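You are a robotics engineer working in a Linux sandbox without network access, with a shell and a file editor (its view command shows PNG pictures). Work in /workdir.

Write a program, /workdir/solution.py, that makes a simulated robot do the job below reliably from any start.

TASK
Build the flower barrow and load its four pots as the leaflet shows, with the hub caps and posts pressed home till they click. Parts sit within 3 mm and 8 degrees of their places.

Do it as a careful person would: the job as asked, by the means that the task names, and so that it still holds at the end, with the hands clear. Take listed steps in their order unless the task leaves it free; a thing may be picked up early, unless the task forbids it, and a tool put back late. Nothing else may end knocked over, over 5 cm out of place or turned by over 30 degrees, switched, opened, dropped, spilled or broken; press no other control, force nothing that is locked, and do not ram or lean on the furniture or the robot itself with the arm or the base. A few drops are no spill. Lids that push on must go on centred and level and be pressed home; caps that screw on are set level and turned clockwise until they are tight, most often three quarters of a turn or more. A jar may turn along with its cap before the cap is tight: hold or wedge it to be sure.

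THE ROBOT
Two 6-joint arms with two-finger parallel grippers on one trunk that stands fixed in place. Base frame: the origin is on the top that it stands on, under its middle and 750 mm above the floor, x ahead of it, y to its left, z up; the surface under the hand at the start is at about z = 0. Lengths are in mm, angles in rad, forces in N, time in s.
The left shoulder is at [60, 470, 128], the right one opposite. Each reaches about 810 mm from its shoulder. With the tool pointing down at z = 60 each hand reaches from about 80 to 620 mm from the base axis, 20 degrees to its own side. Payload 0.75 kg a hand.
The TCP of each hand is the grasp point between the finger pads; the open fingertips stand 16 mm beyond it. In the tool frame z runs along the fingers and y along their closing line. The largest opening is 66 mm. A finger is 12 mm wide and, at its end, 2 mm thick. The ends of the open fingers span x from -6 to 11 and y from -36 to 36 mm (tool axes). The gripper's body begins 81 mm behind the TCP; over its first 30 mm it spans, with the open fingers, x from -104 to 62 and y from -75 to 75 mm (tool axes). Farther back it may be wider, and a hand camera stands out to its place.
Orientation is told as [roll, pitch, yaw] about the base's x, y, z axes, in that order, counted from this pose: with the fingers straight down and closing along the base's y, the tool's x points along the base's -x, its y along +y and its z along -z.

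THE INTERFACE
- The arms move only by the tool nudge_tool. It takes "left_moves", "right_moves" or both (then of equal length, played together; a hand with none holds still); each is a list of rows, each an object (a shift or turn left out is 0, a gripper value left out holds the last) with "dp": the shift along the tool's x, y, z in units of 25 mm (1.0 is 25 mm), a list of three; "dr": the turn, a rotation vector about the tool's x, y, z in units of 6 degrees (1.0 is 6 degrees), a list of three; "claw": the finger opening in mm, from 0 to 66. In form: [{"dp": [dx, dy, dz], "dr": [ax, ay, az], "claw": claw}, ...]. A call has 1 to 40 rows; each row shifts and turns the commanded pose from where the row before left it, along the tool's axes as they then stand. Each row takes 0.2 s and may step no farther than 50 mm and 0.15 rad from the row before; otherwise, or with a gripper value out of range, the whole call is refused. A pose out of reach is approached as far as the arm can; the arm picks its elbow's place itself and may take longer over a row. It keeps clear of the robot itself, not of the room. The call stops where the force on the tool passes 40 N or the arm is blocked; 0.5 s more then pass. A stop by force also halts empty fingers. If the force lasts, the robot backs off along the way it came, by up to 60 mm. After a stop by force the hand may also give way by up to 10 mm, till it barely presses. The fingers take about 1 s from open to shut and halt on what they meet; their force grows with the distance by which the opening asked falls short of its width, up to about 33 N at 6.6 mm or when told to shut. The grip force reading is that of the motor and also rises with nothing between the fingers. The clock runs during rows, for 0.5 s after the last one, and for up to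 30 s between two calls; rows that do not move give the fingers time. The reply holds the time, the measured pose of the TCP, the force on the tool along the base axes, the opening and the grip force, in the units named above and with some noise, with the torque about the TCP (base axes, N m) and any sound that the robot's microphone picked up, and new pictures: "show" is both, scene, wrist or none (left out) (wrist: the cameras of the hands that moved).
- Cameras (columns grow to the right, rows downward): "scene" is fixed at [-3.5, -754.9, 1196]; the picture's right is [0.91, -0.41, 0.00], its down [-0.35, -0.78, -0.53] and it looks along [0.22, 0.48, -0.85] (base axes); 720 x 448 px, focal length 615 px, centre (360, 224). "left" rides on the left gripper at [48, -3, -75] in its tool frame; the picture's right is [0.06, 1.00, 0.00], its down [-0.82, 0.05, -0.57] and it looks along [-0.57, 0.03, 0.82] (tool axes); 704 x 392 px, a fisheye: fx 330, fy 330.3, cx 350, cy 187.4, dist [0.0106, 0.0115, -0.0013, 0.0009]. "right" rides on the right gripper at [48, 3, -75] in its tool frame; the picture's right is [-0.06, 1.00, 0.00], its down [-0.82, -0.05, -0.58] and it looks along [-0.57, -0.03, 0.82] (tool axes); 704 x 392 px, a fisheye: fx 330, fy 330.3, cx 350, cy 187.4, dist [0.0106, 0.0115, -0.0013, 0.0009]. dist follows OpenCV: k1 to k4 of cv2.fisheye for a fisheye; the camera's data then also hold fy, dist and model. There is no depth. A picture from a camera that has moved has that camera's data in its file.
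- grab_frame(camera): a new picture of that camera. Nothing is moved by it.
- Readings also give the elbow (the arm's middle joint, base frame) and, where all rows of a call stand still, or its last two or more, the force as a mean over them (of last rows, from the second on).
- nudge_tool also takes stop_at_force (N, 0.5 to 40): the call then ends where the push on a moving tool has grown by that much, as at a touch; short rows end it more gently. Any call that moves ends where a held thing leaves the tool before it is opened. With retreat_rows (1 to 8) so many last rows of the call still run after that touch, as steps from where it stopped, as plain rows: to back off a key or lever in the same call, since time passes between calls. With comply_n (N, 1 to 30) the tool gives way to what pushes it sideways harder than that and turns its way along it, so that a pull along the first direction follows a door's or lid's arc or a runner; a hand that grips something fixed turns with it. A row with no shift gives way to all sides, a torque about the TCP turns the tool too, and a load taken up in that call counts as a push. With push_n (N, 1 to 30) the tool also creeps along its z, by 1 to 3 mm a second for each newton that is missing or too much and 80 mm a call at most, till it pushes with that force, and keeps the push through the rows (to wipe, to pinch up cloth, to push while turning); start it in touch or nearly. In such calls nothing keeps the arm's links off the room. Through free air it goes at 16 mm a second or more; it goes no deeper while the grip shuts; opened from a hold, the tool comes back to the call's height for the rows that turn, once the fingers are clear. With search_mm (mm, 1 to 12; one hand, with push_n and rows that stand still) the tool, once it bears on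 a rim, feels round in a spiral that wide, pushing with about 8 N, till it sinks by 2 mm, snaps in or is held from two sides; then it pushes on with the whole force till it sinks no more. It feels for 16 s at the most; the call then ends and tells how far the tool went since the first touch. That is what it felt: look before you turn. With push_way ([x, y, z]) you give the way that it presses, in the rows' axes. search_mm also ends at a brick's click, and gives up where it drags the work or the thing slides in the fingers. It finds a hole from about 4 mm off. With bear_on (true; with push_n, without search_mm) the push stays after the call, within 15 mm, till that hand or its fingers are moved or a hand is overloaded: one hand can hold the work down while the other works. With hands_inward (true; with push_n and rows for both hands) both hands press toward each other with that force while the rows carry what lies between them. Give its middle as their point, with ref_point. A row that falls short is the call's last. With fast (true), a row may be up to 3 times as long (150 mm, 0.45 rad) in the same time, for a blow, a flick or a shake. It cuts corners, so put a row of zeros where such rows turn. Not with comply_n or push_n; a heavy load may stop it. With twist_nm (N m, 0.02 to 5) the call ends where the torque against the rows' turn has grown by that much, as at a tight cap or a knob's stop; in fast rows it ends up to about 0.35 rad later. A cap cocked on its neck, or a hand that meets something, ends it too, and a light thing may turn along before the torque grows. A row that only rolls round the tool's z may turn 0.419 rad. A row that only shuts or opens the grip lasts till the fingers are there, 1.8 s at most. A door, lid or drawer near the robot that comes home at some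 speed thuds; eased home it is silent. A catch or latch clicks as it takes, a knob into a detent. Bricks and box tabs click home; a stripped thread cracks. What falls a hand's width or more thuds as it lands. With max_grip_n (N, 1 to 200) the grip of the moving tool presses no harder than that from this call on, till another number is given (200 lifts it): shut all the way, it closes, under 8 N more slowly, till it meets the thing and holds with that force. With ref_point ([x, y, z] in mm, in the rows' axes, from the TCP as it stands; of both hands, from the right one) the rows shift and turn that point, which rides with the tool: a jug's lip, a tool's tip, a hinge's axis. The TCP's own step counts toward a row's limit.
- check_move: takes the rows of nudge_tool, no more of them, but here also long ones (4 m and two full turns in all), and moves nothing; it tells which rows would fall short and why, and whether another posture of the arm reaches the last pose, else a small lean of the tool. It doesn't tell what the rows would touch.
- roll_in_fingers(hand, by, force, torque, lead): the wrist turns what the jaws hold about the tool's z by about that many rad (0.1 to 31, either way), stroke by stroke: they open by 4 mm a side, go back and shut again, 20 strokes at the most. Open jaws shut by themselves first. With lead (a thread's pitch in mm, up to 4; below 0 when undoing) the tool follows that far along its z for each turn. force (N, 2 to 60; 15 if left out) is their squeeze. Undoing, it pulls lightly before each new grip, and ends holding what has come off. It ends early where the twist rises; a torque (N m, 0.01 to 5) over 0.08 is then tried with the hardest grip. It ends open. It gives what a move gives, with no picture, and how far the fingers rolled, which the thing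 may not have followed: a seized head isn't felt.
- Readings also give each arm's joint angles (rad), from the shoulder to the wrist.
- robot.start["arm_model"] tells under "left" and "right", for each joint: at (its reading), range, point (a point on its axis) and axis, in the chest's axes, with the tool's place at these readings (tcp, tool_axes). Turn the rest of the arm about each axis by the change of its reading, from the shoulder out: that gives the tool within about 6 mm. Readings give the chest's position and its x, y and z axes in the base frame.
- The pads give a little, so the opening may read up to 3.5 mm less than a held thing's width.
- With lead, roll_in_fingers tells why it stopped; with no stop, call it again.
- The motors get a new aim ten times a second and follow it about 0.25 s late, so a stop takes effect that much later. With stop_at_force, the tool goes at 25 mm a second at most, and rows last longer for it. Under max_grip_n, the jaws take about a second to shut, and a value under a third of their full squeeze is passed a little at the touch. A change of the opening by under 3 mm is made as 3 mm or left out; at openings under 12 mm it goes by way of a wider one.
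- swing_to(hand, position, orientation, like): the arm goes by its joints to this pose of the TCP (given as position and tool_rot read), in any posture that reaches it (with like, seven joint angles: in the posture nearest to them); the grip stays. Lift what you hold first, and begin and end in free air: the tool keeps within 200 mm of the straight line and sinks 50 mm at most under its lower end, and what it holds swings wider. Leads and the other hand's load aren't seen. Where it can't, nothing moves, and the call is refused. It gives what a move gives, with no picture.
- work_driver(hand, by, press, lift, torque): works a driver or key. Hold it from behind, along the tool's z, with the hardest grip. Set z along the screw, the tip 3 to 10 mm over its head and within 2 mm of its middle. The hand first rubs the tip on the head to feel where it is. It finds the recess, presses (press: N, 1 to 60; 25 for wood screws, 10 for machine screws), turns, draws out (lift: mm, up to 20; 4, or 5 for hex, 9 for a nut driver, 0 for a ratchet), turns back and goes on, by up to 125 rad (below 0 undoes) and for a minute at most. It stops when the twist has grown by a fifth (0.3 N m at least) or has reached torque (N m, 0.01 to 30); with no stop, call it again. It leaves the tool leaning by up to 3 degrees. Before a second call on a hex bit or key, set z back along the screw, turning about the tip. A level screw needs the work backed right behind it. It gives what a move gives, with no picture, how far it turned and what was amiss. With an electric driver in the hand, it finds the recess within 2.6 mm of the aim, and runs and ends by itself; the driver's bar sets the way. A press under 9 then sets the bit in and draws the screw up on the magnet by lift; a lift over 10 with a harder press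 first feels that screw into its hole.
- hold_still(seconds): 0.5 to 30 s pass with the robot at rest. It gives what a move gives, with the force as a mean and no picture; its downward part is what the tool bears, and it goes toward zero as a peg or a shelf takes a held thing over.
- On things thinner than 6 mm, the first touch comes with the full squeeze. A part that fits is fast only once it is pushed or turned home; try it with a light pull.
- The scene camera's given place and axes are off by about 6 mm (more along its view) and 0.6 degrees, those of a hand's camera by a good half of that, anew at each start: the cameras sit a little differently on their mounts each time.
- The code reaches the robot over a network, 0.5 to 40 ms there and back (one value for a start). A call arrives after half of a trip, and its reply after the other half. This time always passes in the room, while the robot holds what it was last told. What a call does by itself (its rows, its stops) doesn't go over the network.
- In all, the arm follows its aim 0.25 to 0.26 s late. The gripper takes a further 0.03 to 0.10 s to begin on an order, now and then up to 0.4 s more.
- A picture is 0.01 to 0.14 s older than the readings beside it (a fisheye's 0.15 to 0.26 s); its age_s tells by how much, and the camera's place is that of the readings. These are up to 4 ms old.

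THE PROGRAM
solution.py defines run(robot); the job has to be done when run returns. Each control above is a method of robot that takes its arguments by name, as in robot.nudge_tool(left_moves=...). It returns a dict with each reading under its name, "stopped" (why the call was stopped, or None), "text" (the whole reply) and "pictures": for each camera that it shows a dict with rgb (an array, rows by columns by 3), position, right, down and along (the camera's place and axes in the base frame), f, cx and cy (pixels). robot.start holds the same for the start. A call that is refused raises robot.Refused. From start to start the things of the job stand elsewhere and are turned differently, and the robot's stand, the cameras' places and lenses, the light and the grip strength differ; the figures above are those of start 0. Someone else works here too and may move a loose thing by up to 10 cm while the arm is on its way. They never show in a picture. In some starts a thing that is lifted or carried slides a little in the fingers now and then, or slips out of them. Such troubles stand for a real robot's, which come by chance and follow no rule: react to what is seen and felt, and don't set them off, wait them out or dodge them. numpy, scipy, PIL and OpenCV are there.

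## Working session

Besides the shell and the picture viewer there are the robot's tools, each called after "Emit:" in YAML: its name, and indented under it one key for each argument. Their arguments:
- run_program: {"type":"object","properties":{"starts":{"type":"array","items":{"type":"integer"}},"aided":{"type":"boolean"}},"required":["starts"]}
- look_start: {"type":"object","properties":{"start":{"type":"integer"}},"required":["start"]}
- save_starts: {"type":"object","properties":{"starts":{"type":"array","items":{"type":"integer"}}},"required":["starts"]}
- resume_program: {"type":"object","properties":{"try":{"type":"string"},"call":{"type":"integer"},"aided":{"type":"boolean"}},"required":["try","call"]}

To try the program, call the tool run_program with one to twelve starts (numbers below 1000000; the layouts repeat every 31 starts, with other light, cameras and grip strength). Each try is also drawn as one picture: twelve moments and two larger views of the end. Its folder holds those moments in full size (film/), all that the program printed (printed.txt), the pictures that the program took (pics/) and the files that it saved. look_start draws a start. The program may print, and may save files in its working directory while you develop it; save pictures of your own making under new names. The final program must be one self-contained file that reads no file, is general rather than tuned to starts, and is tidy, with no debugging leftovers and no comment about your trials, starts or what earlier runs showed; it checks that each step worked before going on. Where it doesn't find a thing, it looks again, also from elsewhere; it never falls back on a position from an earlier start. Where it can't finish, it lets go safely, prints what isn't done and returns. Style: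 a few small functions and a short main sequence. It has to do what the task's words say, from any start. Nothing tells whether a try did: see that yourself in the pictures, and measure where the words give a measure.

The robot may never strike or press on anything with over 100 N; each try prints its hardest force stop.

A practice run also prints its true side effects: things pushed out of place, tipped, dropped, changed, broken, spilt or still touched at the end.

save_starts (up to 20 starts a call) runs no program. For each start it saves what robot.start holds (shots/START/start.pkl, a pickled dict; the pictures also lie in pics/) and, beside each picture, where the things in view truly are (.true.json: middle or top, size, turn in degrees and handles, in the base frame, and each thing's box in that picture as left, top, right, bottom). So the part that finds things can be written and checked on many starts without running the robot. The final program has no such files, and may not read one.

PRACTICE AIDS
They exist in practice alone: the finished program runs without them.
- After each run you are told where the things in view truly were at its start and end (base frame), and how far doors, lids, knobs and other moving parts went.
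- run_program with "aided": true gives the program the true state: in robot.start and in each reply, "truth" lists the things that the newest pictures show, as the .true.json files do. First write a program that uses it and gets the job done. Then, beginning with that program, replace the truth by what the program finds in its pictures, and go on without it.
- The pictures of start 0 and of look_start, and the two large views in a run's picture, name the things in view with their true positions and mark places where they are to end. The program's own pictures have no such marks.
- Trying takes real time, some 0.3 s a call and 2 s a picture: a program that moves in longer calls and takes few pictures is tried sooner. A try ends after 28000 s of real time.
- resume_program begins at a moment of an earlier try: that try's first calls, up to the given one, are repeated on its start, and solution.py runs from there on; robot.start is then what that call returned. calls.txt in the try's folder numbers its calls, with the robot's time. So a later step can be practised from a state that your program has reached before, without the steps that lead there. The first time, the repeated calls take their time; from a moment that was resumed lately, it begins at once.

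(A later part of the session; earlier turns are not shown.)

Emit:
run_program:
  starts: [305,306,307,308,309,310,311,312,313,314,315,316]
  aided: false

```text
start 305: the program ran to its end; ended at 1216 s after 577 calls; force stops 0; side effects: none; picture: runs/031_start305/film.png
truly, at the start (base frame, mm): barrow body middle [310.0, -79.0, 27.0], turned 13.0 degrees; pink wheel middle [406.0, 229.0, 37.0], turned -99.0 degrees; picket rail middle [248.0, 212.0, 28.0], turned -99.0 degrees; pink wheel middle [393.0, 144.0, 37.0], turned -99.0 degrees; picket rail middle [293.0, 205.0, 28.0], turned -99.0 degrees; white flower pot middle [272.0, -267.0, 25.0], turned -93.0 degrees; blue flower pot middle [140.0, 74.0, 25.0], turned 117.0 degrees; yellow flower pot middle [77.0, -62.0, 25.0], turned -108.0 degrees; purple flower pot middle [233.0, -364.0, 25.0], turned 44.0 degrees; striped awning middle [456.0, -375.0, 12.0], turned 175.0 degrees; shop sign middle [339.0, 146.0, 28.0], turned -99.0 degrees; hub cap middle [369.0, -233.0, 8.0], turned -129.0 degrees; awning post middle [356.0, 251.0, 74.0], turned -99.0 degrees; hub cap middle [127.0, -236.0, 8.0], turned 129.0 degrees; awning post middle [347.0, 197.0, 74.0], turned -99.0 degrees; drilled block middle [322.0, 201.0, 10.0], turned -99.0 degrees
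truly, at the end (base frame, mm): barrow body middle [252.0, -14.0, 27.0], turned -16.0 degrees; pink wheel middle [164.0, -48.0, 29.0], turned 164.0 degrees; picket rail middle [223.0, -39.0, 62.0], turned 164.0 degrees; pink wheel middle [194.0, 61.0, 29.0], turned -16.0 degrees; picket rail middle [240.0, 23.0, 62.0], turned -15.0 degrees; white flower pot middle [160.0, 12.0, 70.0], turned -100.0 degrees; blue flower pot middle [208.0, -2.0, 70.0], turned 119.0 degrees; yellow flower pot middle [256.0, -16.0, 70.0], turned 123.0 degrees; purple flower pot middle [304.0, -29.0, 70.0], turned 4.0 degrees; striped awning middle [232.0, -8.0, 160.0], turned -16.0 degrees; shop sign middle [233.0, -8.0, 179.0], turned -16.0 degrees; hub cap middle [198.0, 73.0, 30.0], turned 164.0 degrees; awning post middle [336.0, -37.0, 108.0], turned -165.0 degrees; hub cap middle [160.0, -60.0, 30.0], turned -16.0 degrees; awning post middle [128.0, 21.0, 108.0], turned -166.0 degrees; little flower pot middle [275.0, 505.0, 19.0], turned -90.0 degrees

start 306: the program ran to its end; ended at 1625 s after 766 calls; force stops 0; side effects: none; picture: runs/031_start306/film.png
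truly, at the start (base frame, mm): barrow body middle [276.0, 9.0, 27.0], turned 81.0 degrees; pink wheel middle [446.0, 366.0, 37.0], turned -92.0 degrees; picket rail middle [292.0, 332.0, 28.0], turned -92.0 degrees; pink wheel middle [443.0, 280.0, 37.0], turned -92.0 degrees; picket rail middle [337.0, 331.0, 28.0], turned -92.0 degrees; white flower pot middle [71.0, -113.0, 25.0], turned 56.0 degrees; blue flower pot middle [186.0, -192.0, 25.0], turned -160.0 degrees; yellow flower pot middle [340.0, -193.0, 25.0], turned 152.0 degrees; purple flower pot middle [404.0, 35.0, 25.0], turned 13.0 degrees; striped awning middle [340.0, -371.0, 12.0], turned -100.0 degrees; shop sign middle [390.0, 276.0, 28.0], turned -92.0 degrees; hub cap middle [152.0, -247.0, 8.0], turned -85.0 degrees; awning post middle [394.0, 383.0, 74.0], turned -92.0 degrees; hub cap middle [146.0, -37.0, 8.0], turned -79.0 degrees; awning post middle [392.0, 328.0, 74.0], turned -92.0 degrees; drilled block middle [367.0, 329.0, 10.0], turned -92.0 degrees
truly, at the end (base frame, mm): barrow body middle [249.0, 9.0, 27.0], turned 16.0 degrees; pink wheel middle [191.0, -65.0, 29.0], turned 16.0 degrees; picket rail middle [237.0, -27.0, 62.0], turned 16.0 degrees; pink wheel middle [161.0, 43.0, 29.0], turned -164.0 degrees; picket rail middle [220.0, 34.0, 62.0], turned 15.0 degrees; white flower pot middle [156.0, -17.0, 70.0], turned -9.0 degrees; blue flower pot middle [204.0, -4.0, 70.0], turned -165.0 degrees; yellow flower pot middle [252.0, 11.0, 70.0], turned 152.0 degrees; purple flower pot middle [301.0, 23.0, 70.0], turned -8.0 degrees; striped awning middle [228.0, 4.0, 160.0], turned -164.0 degrees; shop sign middle [228.0, 4.0, 179.0], turned 16.0 degrees; hub cap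 middle [194.0, -78.0, 30.0], turned -164.0 degrees; awning post middle [333.0, 33.0, 108.0], turned -104.0 degrees; hub cap middle [157.0, 55.0, 30.0], turned -164.0 degrees; awning post middle [125.0, -25.0, 108.0], turned -134.0 degrees; little flower pot middle [275.0, 555.0, 19.0], turned -90.0 degrees

start 307: the program ran to its end; ended at 1285 s after 579 calls; force stops 0; side effects: none; picture: runs/031_start307/film.png
truly, at the start (base frame, mm): barrow body middle [270.0, 45.0, 27.0], turned -18.0 degrees; pink wheel middle [442.0, 275.0, 37.0], turned -114.0 degrees; picket rail middle [286.0, 301.0, 28.0], turned -114.0 degrees; pink wheel middle [407.0, 196.0, 37.0], turned -114.0 degrees; picket rail middle [327.0, 282.0, 28.0], turned -114.0 degrees; white flower pot middle [425.0, -386.0, 25.0], turned -90.0 degrees; blue flower pot middle [363.0, -311.0, 25.0], turned 6.0 degrees; yellow flower pot middle [73.0, -143.0, 25.0], turned -108.0 degrees; purple flower pot middle [250.0, -141.0, 25.0], turned 164.0 degrees; striped awning middle [447.0, -204.0, 12.0], turned -89.0 degrees; shop sign middle [356.0, 212.0, 28.0], turned -114.0 degrees; hub cap middle [534.0, -315.0, 8.0], turned 126.0 degrees; awning post middle [400.0, 310.0, 74.0], turned -114.0 degrees; hub cap middle [349.0, -406.0, 8.0], turned 111.0 degrees; awning post middle [378.0, 260.0, 74.0], turned -114.0 degrees; drilled block middle [355.0, 270.0, 10.0], turned -114.0 degrees
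truly, at the end (base frame, mm): barrow body middle [208.0, 15.0, 27.0], turned 168.0 degrees; pink wheel middle [294.0, 54.0, 29.0], turned 168.0 degrees; picket rail middle [235.0, 41.0, 62.0], turned 167.0 degrees; pink wheel middle [270.0, -57.0, 29.0], turned 168.0 degrees; picket rail middle [221.0, -21.0, 62.0], turned 168.0 degrees; white flower pot middle [300.0, -6.0, 70.0], turned -157.0 degrees; blue flower pot middle [252.0, 4.0, 70.0], turned -85.0 degrees; yellow flower pot middle [204.0, 16.0, 70.0], turned -105.0 degrees; purple flower pot middle [155.0, 25.0, 70.0], turned 166.0 degrees; striped awning middle [229.0, 10.0, 160.0], turned -12.0 degrees; shop sign middle [229.0, 11.0, 179.0], turned -12.0 degrees; hub cap middle [297.0, 66.0, 30.0], turned -12.0 degrees; awning post middle [123.0, 33.0, 108.0], turned -87.0 degrees; hub cap middle [267.0, -69.0, 30.0], turned 168.0 degrees; awning post middle [334.0, -13.0, 108.0], turned -132.0 degrees; little flower pot middle [325.0, 505.0, 19.0], turned -90.0 degrees

start 308: the program ran to its end; ended at 1428 s after 694 calls; force stops 0; side effects: none; picture: runs/031_start308/film.png
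truly, at the start (base frame, mm): barrow body middle [271.0, 56.0, 27.0], turned -14.0 degrees; pink wheel middle [375.0, 344.0, 37.0], turned -71.0 degrees; picket rail middle [244.0, 256.0, 28.0], turned -71.0 degrees; pink wheel middle [404.0, 263.0, 37.0], turned -71.0 degrees; picket rail middle [287.0, 271.0, 28.0], turned -71.0 degrees; white flower pot middle [266.0, -273.0, 25.0], turned 121.0 degrees; blue flower pot middle [405.0, -249.0, 25.0], turned 102.0 degrees; yellow flower pot middle [292.0, -348.0, 25.0], turned -175.0 degrees; purple flower pot middle [149.0, -325.0, 25.0], turned -67.0 degrees; striped awning middle [438.0, -425.0, 12.0], turned 100.0 degrees; shop sign middle [356.0, 240.0, 28.0], turned -71.0 degrees; hub cap middle [375.0, -128.0, 8.0], turned -78.0 degrees; awning post middle [321.0, 341.0, 74.0], turned -71.0 degrees; hub cap middle [326.0, -66.0, 8.0], turned 158.0 degrees; awning post middle [339.0, 289.0, 74.0], turned -71.0 degrees; drilled block middle [315.0, 281.0, 10.0], turned -71.0 degrees
truly, at the end (base frame, mm): barrow body middle [219.0, 17.0, 27.0], turned -147.0 degrees; pink wheel middle [253.0, 106.0, 29.0], turned 33.0 degrees; picket rail middle [220.0, 55.0, 62.0], turned -147.0 degrees; pink wheel middle [314.0, 11.0, 29.0], turned 33.0 degrees; picket rail middle [254.0, 1.0, 62.0], turned 33.0 degrees; white flower pot middle [299.0, 68.0, 70.0], turned 131.0 degrees; blue flower pot middle [258.0, 41.0, 70.0], turned 64.0 degrees; yellow flower pot middle [216.0, 14.0, 70.0], turned 139.0 degrees; purple flower pot middle [174.0, -13.0, 70.0], turned -147.0 degrees; striped awning middle [237.0, 29.0, 160.0], turned -147.0 degrees; shop sign middle [237.0, 29.0, 179.0], turned 33.0 degrees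; hub cap middle [321.0, 0.0, 30.0], turned -147.0 degrees; awning post middle [146.0, -30.0, 108.0], turned -147.0 degrees; hub cap middle [246.0, 116.0, 30.0], turned 33.0 degrees; awning post middle [328.0, 87.0, 108.0], turned -103.0 degrees; little flower pot middle [325.0, 505.0, 19.0], turned -90.0 degrees

start 309: the program ran to its end; ended at 1483 s after 661 calls; force stops 0; side effects: none; picture: runs/031_start309/film.png
truly, at the start (base frame, mm): barrow body middle [248.0, 19.0, 27.0], turned -28.0 degrees; pink wheel middle [387.0, 320.0, 37.0], turned -93.0 degrees; picket rail middle [232.0, 287.0, 28.0], turned -93.0 degrees; pink wheel middle [383.0, 234.0, 37.0], turned -93.0 degrees; picket rail middle [277.0, 285.0, 28.0], turned -93.0 degrees; white flower pot middle [253.0, -237.0, 25.0], turned 98.0 degrees; blue flower pot middle [37.0, -325.0, 25.0], turned -146.0 degrees; yellow flower pot middle [221.0, -121.0, 25.0], turned -2.0 degrees; purple flower pot middle [319.0, -216.0, 25.0], turned 162.0 degrees; striped awning middle [395.0, -293.0, 12.0], turned -88.0 degrees; shop sign middle [329.0, 231.0, 28.0], turned -93.0 degrees; hub cap middle [312.0, -149.0, 8.0], turned -40.0 degrees; awning post middle [334.0, 337.0, 74.0], turned -93.0 degrees; hub cap middle [221.0, -302.0, 8.0], turned 86.0 degrees; awning post middle [332.0, 282.0, 74.0], turned -93.0 degrees; drilled block middle [307.0, 284.0, 10.0], turned -93.0 degrees
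truly, at the end (base frame, mm): barrow body middle [234.0, -37.0, 27.0], turned -179.0 degrees; pink wheel middle [310.0, 20.0, 29.0], turned -179.0 degrees; picket rail middle [254.0, -5.0, 62.0], turned -179.0 degrees; pink wheel middle [311.0, -93.0, 29.0], turned 1.0 degrees; picket rail middle [255.0, -69.0, 62.0], turned 1.0 degrees; white flower pot middle [329.0, -37.0, 70.0], turned 107.0 degrees; blue flower pot middle [280.0, -37.0, 70.0], turned 109.0 degrees; yellow flower pot middle [230.0, -38.0, 70.0], turned -107.0 degrees; purple flower pot middle [180.0, -39.0, 70.0], turned 160.0 degrees; striped awning middle [255.0, -37.0, 160.0], turned 1.0 degrees; shop sign middle [255.0, -38.0, 179.0], turned 0.0 degrees; hub cap middle [309.0, 32.0, 30.0], turned 1.0 degrees; awning post middle [147.0, -38.0, 108.0], turned -164.0 degrees; hub cap middle [311.0, -105.0, 30.0], turned -179.0 degrees; awning post middle [363.0, -36.0, 108.0], turned 152.0 degrees; little flower pot middle [325.0, 505.0, 19.0], turned -90.0 degrees

start 310: the program ran to its end; ended at 1174 s after 570 calls; force stops 0; side effects: none; picture: runs/031_start310/film.png
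truly, at the start (base frame, mm): barrow body middle [295.0, 32.0, 27.0], turned 60.0 degrees; pink wheel middle [322.0, 354.0, 37.0], turned -81.0 degrees; picket rail middle [178.0, 290.0, 28.0], turned -81.0 degrees; pink wheel middle [336.0, 269.0, 37.0], turned -81.0 degrees; picket rail middle [222.0, 297.0, 28.0], turned -81.0 degrees; white flower pot middle [552.0, -317.0, 25.0], turned -94.0 degrees; blue flower pot middle [259.0, -207.0, 25.0], turned -89.0 degrees; yellow flower pot middle [336.0, -190.0, 25.0], turned 88.0 degrees; purple flower pot middle [204.0, -441.0, 25.0], turned -74.0 degrees; striped awning middle [446.0, -295.0, 12.0], turned -97.0 degrees; shop sign middle [285.0, 254.0, 28.0], turned -81.0 degrees; hub cap middle [301.0, -273.0, 8.0], turned -86.0 degrees; awning post middle [268.0, 360.0, 74.0], turned -81.0 degrees; hub cap middle [237.0, -272.0, 8.0], turned 31.0 degrees; awning post middle [276.0, 306.0, 74.0], turned -81.0 degrees; drilled block middle [252.0, 302.0, 10.0], turned -81.0 degrees
truly, at the end (base frame, mm): barrow body middle [244.0, -15.0, 27.0], turned -34.0 degrees; pink wheel middle [149.0, -19.0, 29.0], turned -34.0 degrees; picket rail middle [208.0, -29.0, 62.0], turned 146.0 degrees; pink wheel middle [212.0, 74.0, 29.0], turned 146.0 degrees; picket rail middle [244.0, 23.0, 62.0], turned 146.0 degrees; white flower pot middle [164.0, 38.0, 70.0], turned -95.0 degrees; blue flower pot middle [205.0, 10.0, 70.0], turned -94.0 degrees; yellow flower pot middle [246.0, -18.0, 70.0], turned 89.0 degrees; purple flower pot middle [288.0, -46.0, 70.0], turned -96.0 degrees; striped awning middle [227.0, -3.0, 160.0], turned 146.0 degrees; shop sign middle [227.0, -3.0, 179.0], turned -34.0 degrees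; hub cap middle [219.0, 85.0, 30.0], turned 146.0 degrees; awning post middle [316.0, -64.0, 108.0], turned -79.0 degrees; hub cap middle [142.0, -30.0, 30.0], turned 146.0 degrees; awning post middle [137.0, 57.0, 108.0], turned -79.0 degrees; drilled block middle [250.0, 303.0, 10.0], turned -81.0 degrees

start 311: the program ran to its end; ended at 1246 s after 579 calls; force stops 0; side effects: none; picture: runs/031_start311/film.png
truly, at the start (base frame, mm): barrow body middle [353.0, 11.0, 27.0], turned 132.0 degrees; pink wheel middle [391.0, 317.0, 37.0], turned -78.0 degrees; picket rail middle [249.0, 247.0, 28.0], turned -78.0 degrees; pink wheel middle [408.0, 233.0, 37.0], turned -78.0 degrees; picket rail middle [293.0, 256.0, 28.0], turned -78.0 degrees; white flower pot middle [416.0, -464.0, 25.0], turned -160.0 degrees; blue flower pot middle [201.0, -404.0, 25.0], turned 80.0 degrees; yellow flower pot middle [235.0, -318.0, 25.0], turned -172.0 degrees; purple flower pot middle [254.0, -247.0, 25.0], turned 85.0 degrees; striped awning middle [418.0, -325.0, 12.0], turned -15.0 degrees; shop sign middle [358.0, 216.0, 28.0], turned -78.0 degrees; hub cap middle [178.0, 164.0, 8.0], turned 112.0 degrees; awning post middle [336.0, 321.0, 74.0], turned -78.0 degrees; hub cap middle [178.0, -162.0, 8.0], turned 137.0 degrees; awning post middle [347.0, 267.0, 74.0], turned -78.0 degrees; drilled block middle [323.0, 262.0, 10.0], turned -78.0 degrees
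truly, at the end (base frame, mm): barrow body middle [244.0, -19.0, 27.0], turned -34.0 degrees; pink wheel middle [149.0, -24.0, 29.0], turned -34.0 degrees; picket rail middle [208.0, -33.0, 62.0], turned 146.0 degrees; pink wheel middle [212.0, 70.0, 29.0], turned 147.0 degrees; picket rail middle [244.0, 20.0, 62.0], turned 146.0 degrees; white flower pot middle [164.0, 34.0, 70.0], turned 122.0 degrees; blue flower pot middle [205.0, 6.0, 70.0], turned -158.0 degrees; yellow flower pot middle [246.0, -22.0, 70.0], turned -170.0 degrees; purple flower pot middle [288.0, -49.0, 70.0], turned 81.0 degrees; striped awning middle [227.0, -7.0, 160.0], turned -34.0 degrees; shop sign middle [227.0, -8.0, 179.0], turned -34.0 degrees; hub cap middle [218.0, 81.0, 30.0], turned 146.0 degrees; awning post middle [316.0, -67.0, 108.0], turned -79.0 degrees; hub cap middle [142.0, -34.0, 30.0], turned -34.0 degrees; awning post middle [136.0, 53.0, 108.0], turned -79.0 degrees; little flower pot middle [325.0, 555.0, 19.0], turned -90.0 degrees

start 312: the program ran to its end; ended at 1293 s after 605 calls; force stops 0; side effects: none; picture: runs/031_start312/film.png
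truly, at the start (base frame, mm): barrow body middle [334.0, -77.0, 27.0], turned -73.0 degrees; pink wheel middle [318.0, 231.0, 37.0], turned -116.0 degrees; picket rail middle [163.0, 261.0, 28.0], turned -116.0 degrees; pink wheel middle [280.0, 154.0, 37.0], turned -116.0 degrees; picket rail middle [203.0, 242.0, 28.0], turned -116.0 degrees; white flower pot middle [237.0, -509.0, 25.0], turned -62.0 degrees; blue flower pot middle [126.0, -108.0, 25.0], turned -173.0 degrees; yellow flower pot middle [210.0, -19.0, 25.0], turned -166.0 degrees; purple flower pot middle [182.0, -305.0, 25.0], turned -29.0 degrees; striped awning middle [395.0, -370.0, 12.0], turned -90.0 degrees; shop sign middle [230.0, 171.0, 28.0], turned -116.0 degrees; hub cap middle [280.0, -388.0, 8.0], turned -132.0 degrees; awning post middle [277.0, 267.0, 74.0], turned -116.0 degrees; hub cap middle [110.0, -362.0, 8.0], turned -28.0 degrees; awning post middle [253.0, 218.0, 74.0], turned -116.0 degrees; flower barrow leaflet middle [539.0, -53.0, 133.0], turned -90.0 degrees
truly, at the end (base frame, mm): barrow body middle [215.0, 17.0, 27.0], turned 165.0 degrees; pink wheel middle [304.0, 51.0, 29.0], turned 165.0 degrees; picket rail middle [244.0, 42.0, 62.0], turned 164.0 degrees; pink wheel middle [273.0, -58.0, 29.0], turned 165.0 degrees; picket rail middle [227.0, -19.0, 62.0], turned 165.0 degrees; white flower pot middle [308.0, -9.0, 70.0], turned 114.0 degrees; blue flower pot middle [260.0, 4.0, 70.0], turned -174.0 degrees; yellow flower pot middle [211.0, 17.0, 70.0], turned 166.0 degrees; purple flower pot middle [164.0, 30.0, 70.0], turned 168.0 degrees; striped awning middle [235.0, 12.0, 160.0], turned -15.0 degrees; shop sign middle [236.0, 12.0, 179.0],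 turned -15.0 degrees; hub cap middle [307.0, 63.0, 30.0], turned -15.0 degrees; awning post middle [131.0, 40.0, 108.0], turned -75.0 degrees; hub cap middle [270.0, -70.0, 30.0], turned -15.0 degrees; awning post middle [340.0, -18.0, 108.0], turned -104.0 degrees; little flower pot middle [275.0, 455.0, 19.0], turned -90.0 degrees

start 313: the program ran to its end; ended at 1356 s after 642 calls; force stops 1, the hardest at 41 N; side effects: none; picture: runs/031_start313/film.png
truly, at the start (base frame, mm): barrow body middle [229.0, 86.0, 27.0], turned 171.0 degrees; pink wheel middle [355.0, 362.0, 37.0], turned -90.0 degrees; picket rail middle [202.0, 323.0, 28.0], turned -90.0 degrees; pink wheel middle [354.0, 276.0, 37.0], turned -90.0 degrees; picket rail middle [247.0, 323.0, 28.0], turned -90.0 degrees; white flower pot middle [139.0, -323.0, 25.0], turned -143.0 degrees; blue flower pot middle [172.0, -32.0, 25.0], turned 43.0 degrees; yellow flower pot middle [230.0, -185.0, 25.0], turned 180.0 degrees; purple flower pot middle [152.0, -215.0, 25.0], turned -94.0 degrees; striped awning middle [437.0, -228.0, 12.0], turned 102.0 degrees; shop sign middle [301.0, 270.0, 28.0], turned -90.0 degrees; hub cap middle [259.0, -266.0, 8.0], turned -152.0 degrees; awning post middle [302.0, 377.0, 74.0], turned -90.0 degrees; hub cap middle [272.0, -61.0, 8.0], turned -77.0 degrees; awning post middle [302.0, 322.0, 74.0], turned -90.0 degrees; drilled block middle [277.0, 322.0, 10.0], turned -90.0 degrees
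truly, at the end (base frame, mm): barrow body middle [233.0, 15.0, 27.0], turned -17.0 degrees; pink wheel middle [143.0, -18.0, 29.0], turned -17.0 degrees; picket rail middle [203.0, -10.0, 62.0], turned -16.0 degrees; pink wheel middle [176.0, 91.0, 29.0], turned -17.0 degrees; picket rail middle [221.0, 51.0, 62.0], turned -16.0 degrees; white flower pot middle [141.0, 41.0, 70.0], turned 118.0 degrees; blue flower pot middle [189.0, 27.0, 70.0], turned 102.0 degrees; yellow flower pot middle [235.0, 13.0, 70.0], turned -174.0 degrees; purple flower pot middle [283.0, -1.0, 70.0], turned -90.0 degrees; striped awning middle [212.0, 21.0, 160.0], turned -17.0 degrees; shop sign middle [213.0, 21.0, 179.0], turned -17.0 degrees; hub cap middle [140.0, -30.0, 30.0], turned -17.0 degrees; awning post middle [316.0, -10.0, 108.0], turned -47.0 degrees; hub cap middle [179.0, 103.0, 30.0], turned -17.0 degrees; awning post middle [109.0, 52.0, 108.0], turned -167.0 degrees; drilled block middle [274.0, 319.0, 10.0], turned -90.0 degrees

start 314: the program ran to its end; ended at 1155 s after 563 calls; force stops 0; side effects: none; picture: runs/031_start314/film.png
truly, at the start (base frame, mm): barrow body middle [343.0, -136.0, 27.0], turned -12.0 degrees; pink wheel middle [332.0, 252.0, 37.0], turned -94.0 degrees; picket rail middle [177.0, 222.0, 28.0], turned -94.0 degrees; pink wheel middle [327.0, 166.0, 37.0], turned -94.0 degrees; picket rail middle [222.0, 219.0, 28.0], turned -94.0 degrees; white flower pot middle [95.0, -90.0, 25.0], turned -125.0 degrees; blue flower pot middle [435.0, -411.0, 25.0], turned -92.0 degrees; yellow flower pot middle [446.0, -334.0, 25.0], turned 88.0 degrees; purple flower pot middle [112.0, -310.0, 25.0],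 turned 51.0 degrees; striped awning middle [349.0, -511.0, 12.0], turned -170.0 degrees; shop sign middle [273.0, 164.0, 28.0], turned -94.0 degrees; hub cap middle [174.0, -260.0, 8.0], turned 39.0 degrees; awning post middle [281.0, 270.0, 74.0], turned -94.0 degrees; hub cap middle [315.0, -291.0, 8.0], turned 106.0 degrees; awning post middle [277.0, 215.0, 74.0], turned -94.0 degrees; drilled block middle [252.0, 217.0, 10.0], turned -94.0 degrees
truly, at the end (base frame, mm): barrow body middle [252.0, -12.0, 27.0], turned 1.0 degrees; pink wheel middle [177.0, -69.0, 29.0], turned 1.0 degrees; picket rail middle [231.0, -44.0, 62.0], turned -179.0 degrees; pink wheel middle [176.0, 43.0, 29.0], turned 1.0 degrees; picket rail middle [231.0, 19.0, 62.0], turned 1.0 degrees; white flower pot middle [156.0, -14.0, 70.0], turned -137.0 degrees; blue flower pot middle [205.0, -14.0, 70.0], turned -96.0 degrees; yellow flower pot middle [256.0, -13.0, 70.0], turned 67.0 degrees; purple flower pot middle [305.0, -13.0, 70.0], turned -40.0 degrees; striped awning middle [231.0, -13.0, 160.0], turned 1.0 degrees; shop sign middle [231.0, -13.0, 179.0], turned 1.0 degrees; hub cap middle [176.0, 56.0, 30.0], turned -179.0 degrees; awning post middle [339.0, -12.0, 108.0], turned -89.0 degrees; hub cap middle [177.0, -82.0, 30.0], turned 1.0 degrees; awning post middle [123.0, -14.0, 108.0], turned -149.0 degrees; little flower pot middle [325.0, 455.0, 19.0], turned -90.0 degrees

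start 315: the program ran to its end; ended at 1392 s after 650 calls; force stops 0; side effects: none; picture: runs/031_start315/film.png
truly, at the start (base frame, mm): barrow body middle [229.0, -165.0, 27.0], turned 0.0 degrees; pink wheel middle [418.0, 120.0, 37.0], turned -95.0 degrees; picket rail middle [262.0, 93.0, 28.0], turned -95.0 degrees; pink wheel middle [410.0, 34.0, 37.0], turned -95.0 degrees; picket rail middle [307.0, 89.0, 28.0], turned -95.0 degrees; white flower pot middle [220.0, -248.0, 25.0], turned -119.0 degrees; blue flower pot middle [281.0, -85.0, 25.0], turned 100.0 degrees; yellow flower pot middle [82.0, -291.0, 25.0], turned -122.0 degrees; purple flower pot middle [370.0, -70.0, 25.0], turned 82.0 degrees; striped awning middle [327.0, -416.0, 12.0], turned -79.0 degrees; shop sign middle [357.0, 32.0, 28.0], turned -95.0 degrees; hub cap middle [213.0, -64.0, 8.0], turned 89.0 degrees; awning post middle [366.0, 139.0, 74.0], turned -95.0 degrees; hub cap middle [225.0, -449.0, 8.0], turned -107.0 degrees; awning post middle [361.0, 84.0, 74.0], turned -95.0 degrees; drilled block middle [337.0, 86.0, 10.0], turned -95.0 degrees
truly, at the end (base frame, mm): barrow body middle [209.0, -65.0, 27.0], turned -19.0 degrees; pink wheel middle [119.0, -93.0, 29.0], turned 161.0 degrees; picket rail middle [179.0, -88.0, 62.0], turned -19.0 degrees; pink wheel middle [156.0, 14.0, 29.0], turned -19.0 degrees; picket rail middle [200.0, -28.0, 62.0], turned 161.0 degrees; white flower pot middle [118.0, -34.0, 70.0], turned -118.0 degrees; blue flower pot middle [165.0, -50.0, 70.0], turned 6.0 degrees; yellow flower pot middle [212.0, -66.0, 70.0], turned 135.0 degrees; purple flower pot middle [259.0, -83.0, 70.0], turned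 141.0 degrees; striped awning middle [190.0, -57.0, 160.0], turned -19.0 degrees; shop sign middle [190.0, -57.0, 179.0], turned -19.0 degrees; hub cap middle [160.0, 26.0, 30.0], turned -19.0 degrees; awning post middle [291.0, -93.0, 108.0], turned -64.0 degrees; hub cap middle [115.0, -105.0, 30.0], turned -19.0 degrees; awning post middle [87.0, -22.0, 108.0], turned 161.0 degrees; little flower pot middle [275.0, 405.0, 19.0], turned -90.0 degrees

start 316: the program ran to its end; ended at 1275 s after 617 calls; force stops 0; side effects: none; picture: runs/031_start316/film.png
truly, at the start (base frame, mm): barrow body middle [345.0, -51.0, 27.0], turned -90.0 degrees; pink wheel middle [466.0, 268.0, 37.0], turned -93.0 degrees; picket rail middle [311.0, 237.0, 28.0], turned -93.0 degrees; pink wheel middle [461.0, 182.0, 37.0], turned -93.0 degrees; picket rail middle [356.0, 234.0, 28.0], turned -93.0 degrees; white flower pot middle [262.0, -452.0, 25.0], turned 36.0 degrees; blue flower pot middle [442.0, -197.0, 25.0], turned 70.0 degrees; yellow flower pot middle [450.0, -401.0, 25.0], turned -81.0 degrees; purple flower pot middle [130.0, -319.0, 25.0], turned -177.0 degrees; striped awning middle [335.0, -295.0, 12.0], turned 1.0 degrees; shop sign middle [408.0, 179.0, 28.0], turned -93.0 degrees; hub cap middle [277.0, -5.0, 8.0], turned -74.0 degrees; awning post middle [414.0, 286.0, 74.0], turned -93.0 degrees; hub cap middle [208.0, -123.0, 8.0], turned -163.0 degrees; awning post middle [411.0, 231.0, 74.0], turned -93.0 degrees; drilled block middle [386.0, 232.0, 10.0], turned -93.0 degrees
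truly, at the end (base frame, mm): barrow body middle [252.0, -18.0, 27.0], turned -35.0 degrees; pink wheel middle [157.0, -22.0, 29.0], turned -35.0 degrees; picket rail middle [217.0, -32.0, 62.0], turned 145.0 degrees; pink wheel middle [222.0, 71.0, 29.0], turned 145.0 degrees; picket rail middle [253.0, 20.0, 62.0], turned 145.0 degrees; white flower pot middle [172.0, 35.0, 70.0], turned 34.0 degrees; blue flower pot middle [213.0, 7.0, 70.0], turned 68.0 degrees; yellow flower pot middle [255.0, -21.0, 70.0], turned -88.0 degrees; purple flower pot middle [296.0, -50.0, 70.0], turned -130.0 degrees; striped awning middle [235.0, -6.0, 160.0], turned -35.0 degrees; shop sign middle [235.0, -6.0, 179.0], turned 145.0 degrees; hub cap middle [150.0, -32.0, 30.0], turned 145.0 degrees; awning post middle [324.0, -68.0, 108.0], turned -169.0 degrees; hub cap middle [229.0, 82.0, 30.0], turned -35.0 degrees; awning post middle [146.0, 55.0, 108.0], turned 175.0 degrees; pot house middle [425.0, 540.0, 27.0], turned -115.0 degrees
```

```bash
cd /workdir; cat chk.py | head -30; python chk.py <<'E'
305 252 -14 -16;w 164 -48 29 164;r 223 -39 62 164;w 194 61 29 -16;r 240 23 62 -15;W 160 12 70;B 208 -2 70;Y 256 -16 70;P 304 -29 70;a 232 -8 160 -16;s 233 -8 179 -16;c 198 73 30;p 336 -37 108;c 160 -60 30;p 128 21 108
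306 249 9 16;w 191 -65 29 16;r 237 -27 62 16;w 161 43 29 -164;r 220 34 62 15;W 156 -17 70;B 204 -4 70;Y 252 11 70;P 301 23 70;a 228 4 160 -164;s 228 4 179 16;c 194 -78 30;p 333 33 108;c 157 55 30;p 125 -25 108
307 208 15 168;w 294 54 29 168;r 235 41 62 167;w 270 -57 29 168;r 221 -21 62 168;W 300 -6 70;B 252 4 70;Y 204 16 70;P 155 25 70;a 229 10 160 -12;s 229 11 179 -12;c 297 66 30;p 123 33 108;c 267 -69 30;p 334 -13 108
308 219 17 -147;w 253 106 29 33;r 220 55 62 -147;w 314 11 29 33;r 254 1 62 33;W 299 68 70;B 258 41 70;Y 216 14 70;P 174 -13 70;a 237 29 160 -147;s 237 29 179 33;c 321 0 30;p 146 -30 108;c 246 116 30;p 328 87 108
309 234 -37 -179;w 310 20 29 -179;r 254 -5 62 -179;w 311 -93 29 1;r 255 -69 62 1;W 329 -37 70;B 280 -37 70;Y 230 -38 70;P 180 -39 70;a 255 -37 160 1;s 255 -38 179 0;c 309 32 30;p 147 -38 108;c 311 -105 30;p 363 -36 108
310 244 -15 -34;w 149 -19 29 -34;r 208 -29 62 146;w 212 74 29 146;r 244 23 62 146;W 164 38 70;B 205 10 70;Y 246 -18 70;P 288 -46 70;a 227 -3 160 146;s 227 -3 179 -34;c 219 85 30;p 316 -64 108;c 142 -30 30;p 137 57 108
311 244 -19 -34;w 149 -24 29 -34;r 208 -33 62 146;w 212 70 29 147;r 244 20 62 146;W 164 34 70;B 205 6 70;Y 246 -22 70;P 288 -49 70;a 227 -7 160 -34;s 227 -8 179 -34;c 218 81 30;p 316 -67 108;c 142 -34 30;p 136 53 108
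312 215 17 165;w 304 51 29 165;r 244 42 62 164;w 273 -58 29 165;r 227 -19 62 165;W 308 -9 70;B 260 4 70;Y 211 17 70;P 164 30 70;a 235 12 160 -15;s 236 12 179 -15;c 307 63 30;p 131 40 108;c 270 -70 30;p 340 -18 108
313 233 15 -17;w 143 -18 29 -17;r 203 -10 62 -16;w 176 91 29 -17;r 221 51 62 -16;W 141 41 70;B 189 27 70;Y 235 13 70;P 283 -1 70;a 212 21 160 -17;s 213 21 179 -17;c 140 -30 30;p 316 -10 108;c 179 103 30;p 109 52 108
314 252 -12 1;w 177 -69 29 1;r 231 -44 62 -179;w 176 43 29 1;r 231 19 62 1;W 156 -14 70;B 205 -14 70;Y 256 -13 70;P 305 -13 70;a 231 -13 160 1;s 231 -13 179 1;c 176 56 30;p 339 -12 108;c 177 -82 30;p 123 -14 108
315 209 -65 -19;w 119 -93 29 161;r 179 -88 62 -19;w 156 14 29 -19;r 200 -28 62 161;W 118 -34 70;B 165 -50 70;Y 212 -66 70;P 259 -83 70;a 190 -57 160 -19;s 190 -57 179 -19;c 160 26 30;p 291 -93 108;c 115 -105 30;p 87 -22 108
316 252 -18 -35;w 157 -22 29 -35;r 217 -32 62 145;w 222 71 29 145;r 253 20 62 145;W 172 35 70;B 213 7 70;Y 255 -21 70;P 296 -50 70;a 235 -6 160 -35;s 235 -6 179 145;c 150 -32 30;p 324 -68 108;c 229 82 30;p 146 55 108
E
for s in 305 306 307 308 309 310 311 312 313 314 315 316; do echo "$s printed: $(head -c 300 runs/031_start$s/printed.txt | tr '\n' ' ')"; done; head -5 runs/031_start313/calls.txt | cut -c1-200; for s in 305 306 307 308 309 310 311 312 313 314 315 316; do echo "$s: $(grep -i -E 'stop|thud|click|left the|slip' runs/031_start$s/calls.txt | cut -c1-110 | head -8 | tr '\n' '|')"; done; cmp solution.py runs/031_start313/solution.py && echo same
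```

```text
"""end offsets in the body frame; line: start body(x y yaw) then parts 'k x y z [yaw]' split by ;"""
import sys,numpy as np
SEATS={'w':[(-55,56.3,29.5),(-55,-56.3,29.5)],'c':[(-55,68.5,30),(-55,-68.5,30)],'r':[(0,32,62),(0,-32,62)],'p':[(108,0,108),(-108,0,108)],'a':[(0,0,160)],'s':[(0,0,179)],
 'W':[(-75,0,70)],'B':[(-25,0,70)],'Y':[(25,0,70)],'P':[(75,0,70)]}
for line in sys.stdin:
    if not line.strip(): continue
    head,*parts=line.split(';'); s,x,y,a=head.split(); a=np.radians(float(a))
    rows=[(p.split()[0],np.array(p.split()[1:],float)) for p in parts]
    def offs(a):
        R=np.array([[np.cos(a),np.sin(a),0],[-np.sin(a),np.cos(a),0],[0,0,1]]); o=np.array([float(x),float(y),0])-21*R[0]
        return [(k,min(((R@(v[:3]-o))-np.array(t) for t in SEATS[k]),key=np.linalg.norm)) for k,v in rows]
    o=min((offs(a+d) for d in np.radians(np.arange(-.5,.51,.1))),key=lambda o:sum(v@v for k,v in o))
    k,v=max(o,key=lambda kv:np.linalg.norm(kv[1])); print(s,len(rows),'parts; worst',k,v.round(1),'%.1f'%np.linalg.norm(v),'| yaw',max(abs((v[3]-np.degrees(a)+90)%180-90) for k,v in rows if len(v)>3).round(0))
305 14 parts; worst s [1.1 0.6 0. ] 1.3 | yaw 1.0
306 14 parts; worst Y [-0.6  1.1  0. ] 1.3 | yaw 1.0
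307 14 parts; worst W [1.6 0.6 0. ] 1.7 | yaw 1.0
308 14 parts; worst W [1.1 0.3 0. ] 1.2 | yaw 0.0
309 14 parts; worst P [0.  1.5 0. ] 1.5 | yaw 1.0
310 14 parts; worst Y [-0.7 -1.4  0. ] 1.5 | yaw 0.0
311 14 parts; worst Y [-0.7 -1.4  0. ] 1.5 | yaw 1.0
312 14 parts; worst P [-1.4  1.1  0. ] 1.8 | yaw 1.0
313 14 parts; worst Y [-1.5 -1.3  0. ] 2.0 | yaw 1.0
314 14 parts; worst P [-1.  -1.6  0. ] 1.9 | yaw 0.0
315 14 parts; worst a [0.4 1.3 0. ] 1.3 | yaw 0.0
316 14 parts; worst W [ 0.1 -1.6  0. ] 1.6 | yaw 0.0
305 printed: 
306 printed: 
307 printed: 
308 printed: 
309 printed: 
310 printed: 
311 printed: 
312 printed: 
313 printed: 
314 printed: 
315 printed: 
316 printed: 
1 0.8 s swing_to
2 3.3 s nudge_tool
3 4.3 s nudge_tool
4 5.1 s swing_to
5 7.5 s nudge_tool
305: 
306: 
307: 
308: 
309: 
310: 
311: 
312: 
313: 
314: 
315: 
316: 
same
```

View /workdir/runs/031_start313/film.png

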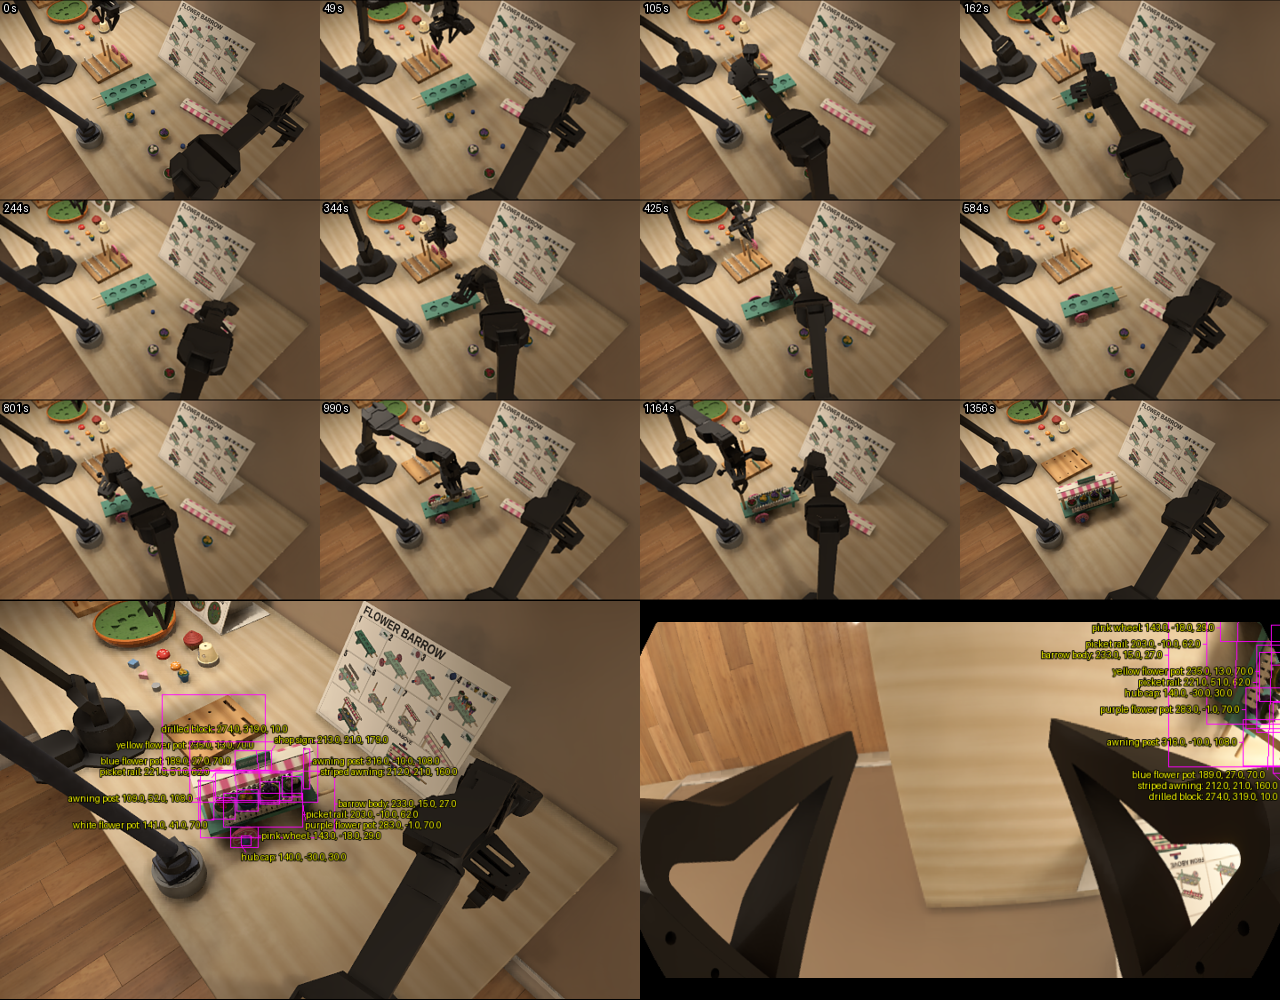

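```bash
cd /workdir; cat ctx.py; for s in 306 308 309 313 315 316 312 314; do echo $s $(ls runs/031_start$s/pics/*.png | wc -l); done; python ctx.py 031_306 150 800 2
```

```text
"""contact sheet of a run's own pictures: ctx.py RUN_START FROM TO"""
import glob,cv2,sys,numpy as np
r,s=sys.argv[1].split('_'); a,b=map(int,sys.argv[2:4]); step=int(sys.argv[4]) if len(sys.argv)>4 else 1
num=lambda f:int(f.split('/')[-1].split('_')[0])
fs=[f for f in sorted(glob.glob(f'/workdir/runs/{r}_start{s}/pics/*.png'),key=num) if a<=num(f)<=b][::step][:60]
ims=[]
for f in fs:
    im=cv2.resize(cv2.imread(f)[:330,112:592],(240,165),interpolation=cv2.INTER_AREA); cv2.putText(im,f.split('/')[-1][:5],(2,14),0,.5,(0,255,255),1); ims.append(im)
ims+=[ims[0]*0]*(-len(ims)%7)
cv2.imwrite('/workdir/v/a.png',np.vstack([np.hstack(ims[i:i+7]) for i in range(0,len(ims),7)])); print(len(fs))
306 162
308 150
309 155
313 137
315 145
316 137
312 135
314 129
60
```

View /workdir/v/a.png

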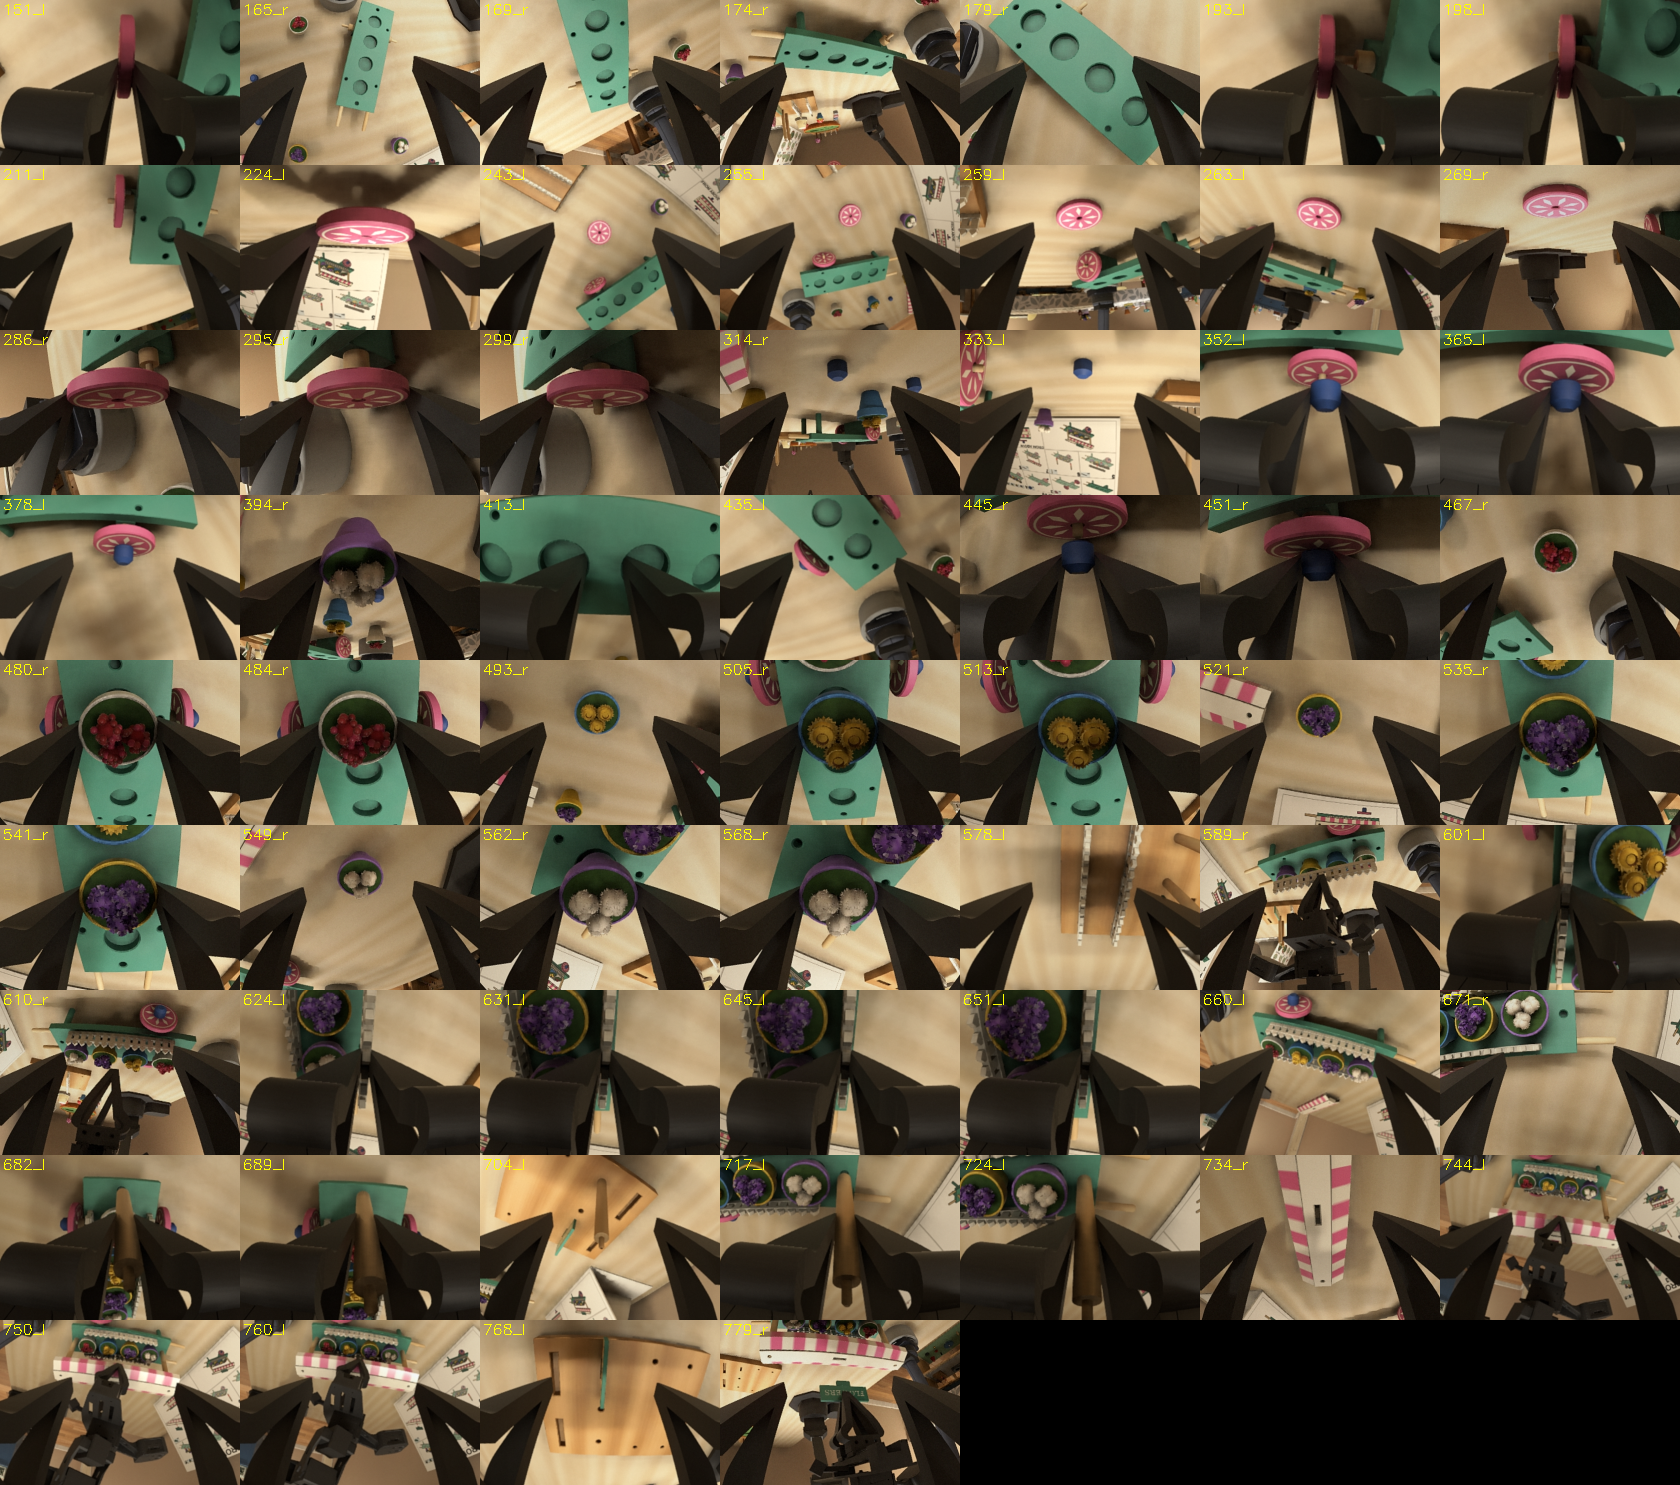

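```bash
cd /workdir; python ctx.py 031_308 100 800 2; cp v/a.png v/b.png; python ctx.py 031_309 100 800 2; cp v/a.png v/c.png; python ctx.py 031_313 100 800 2; cp v/a.png v/d.png; python ctx.py 031_315 100 800 2; cp v/a.png v/e.png
```

```text
59
60
53
57
```

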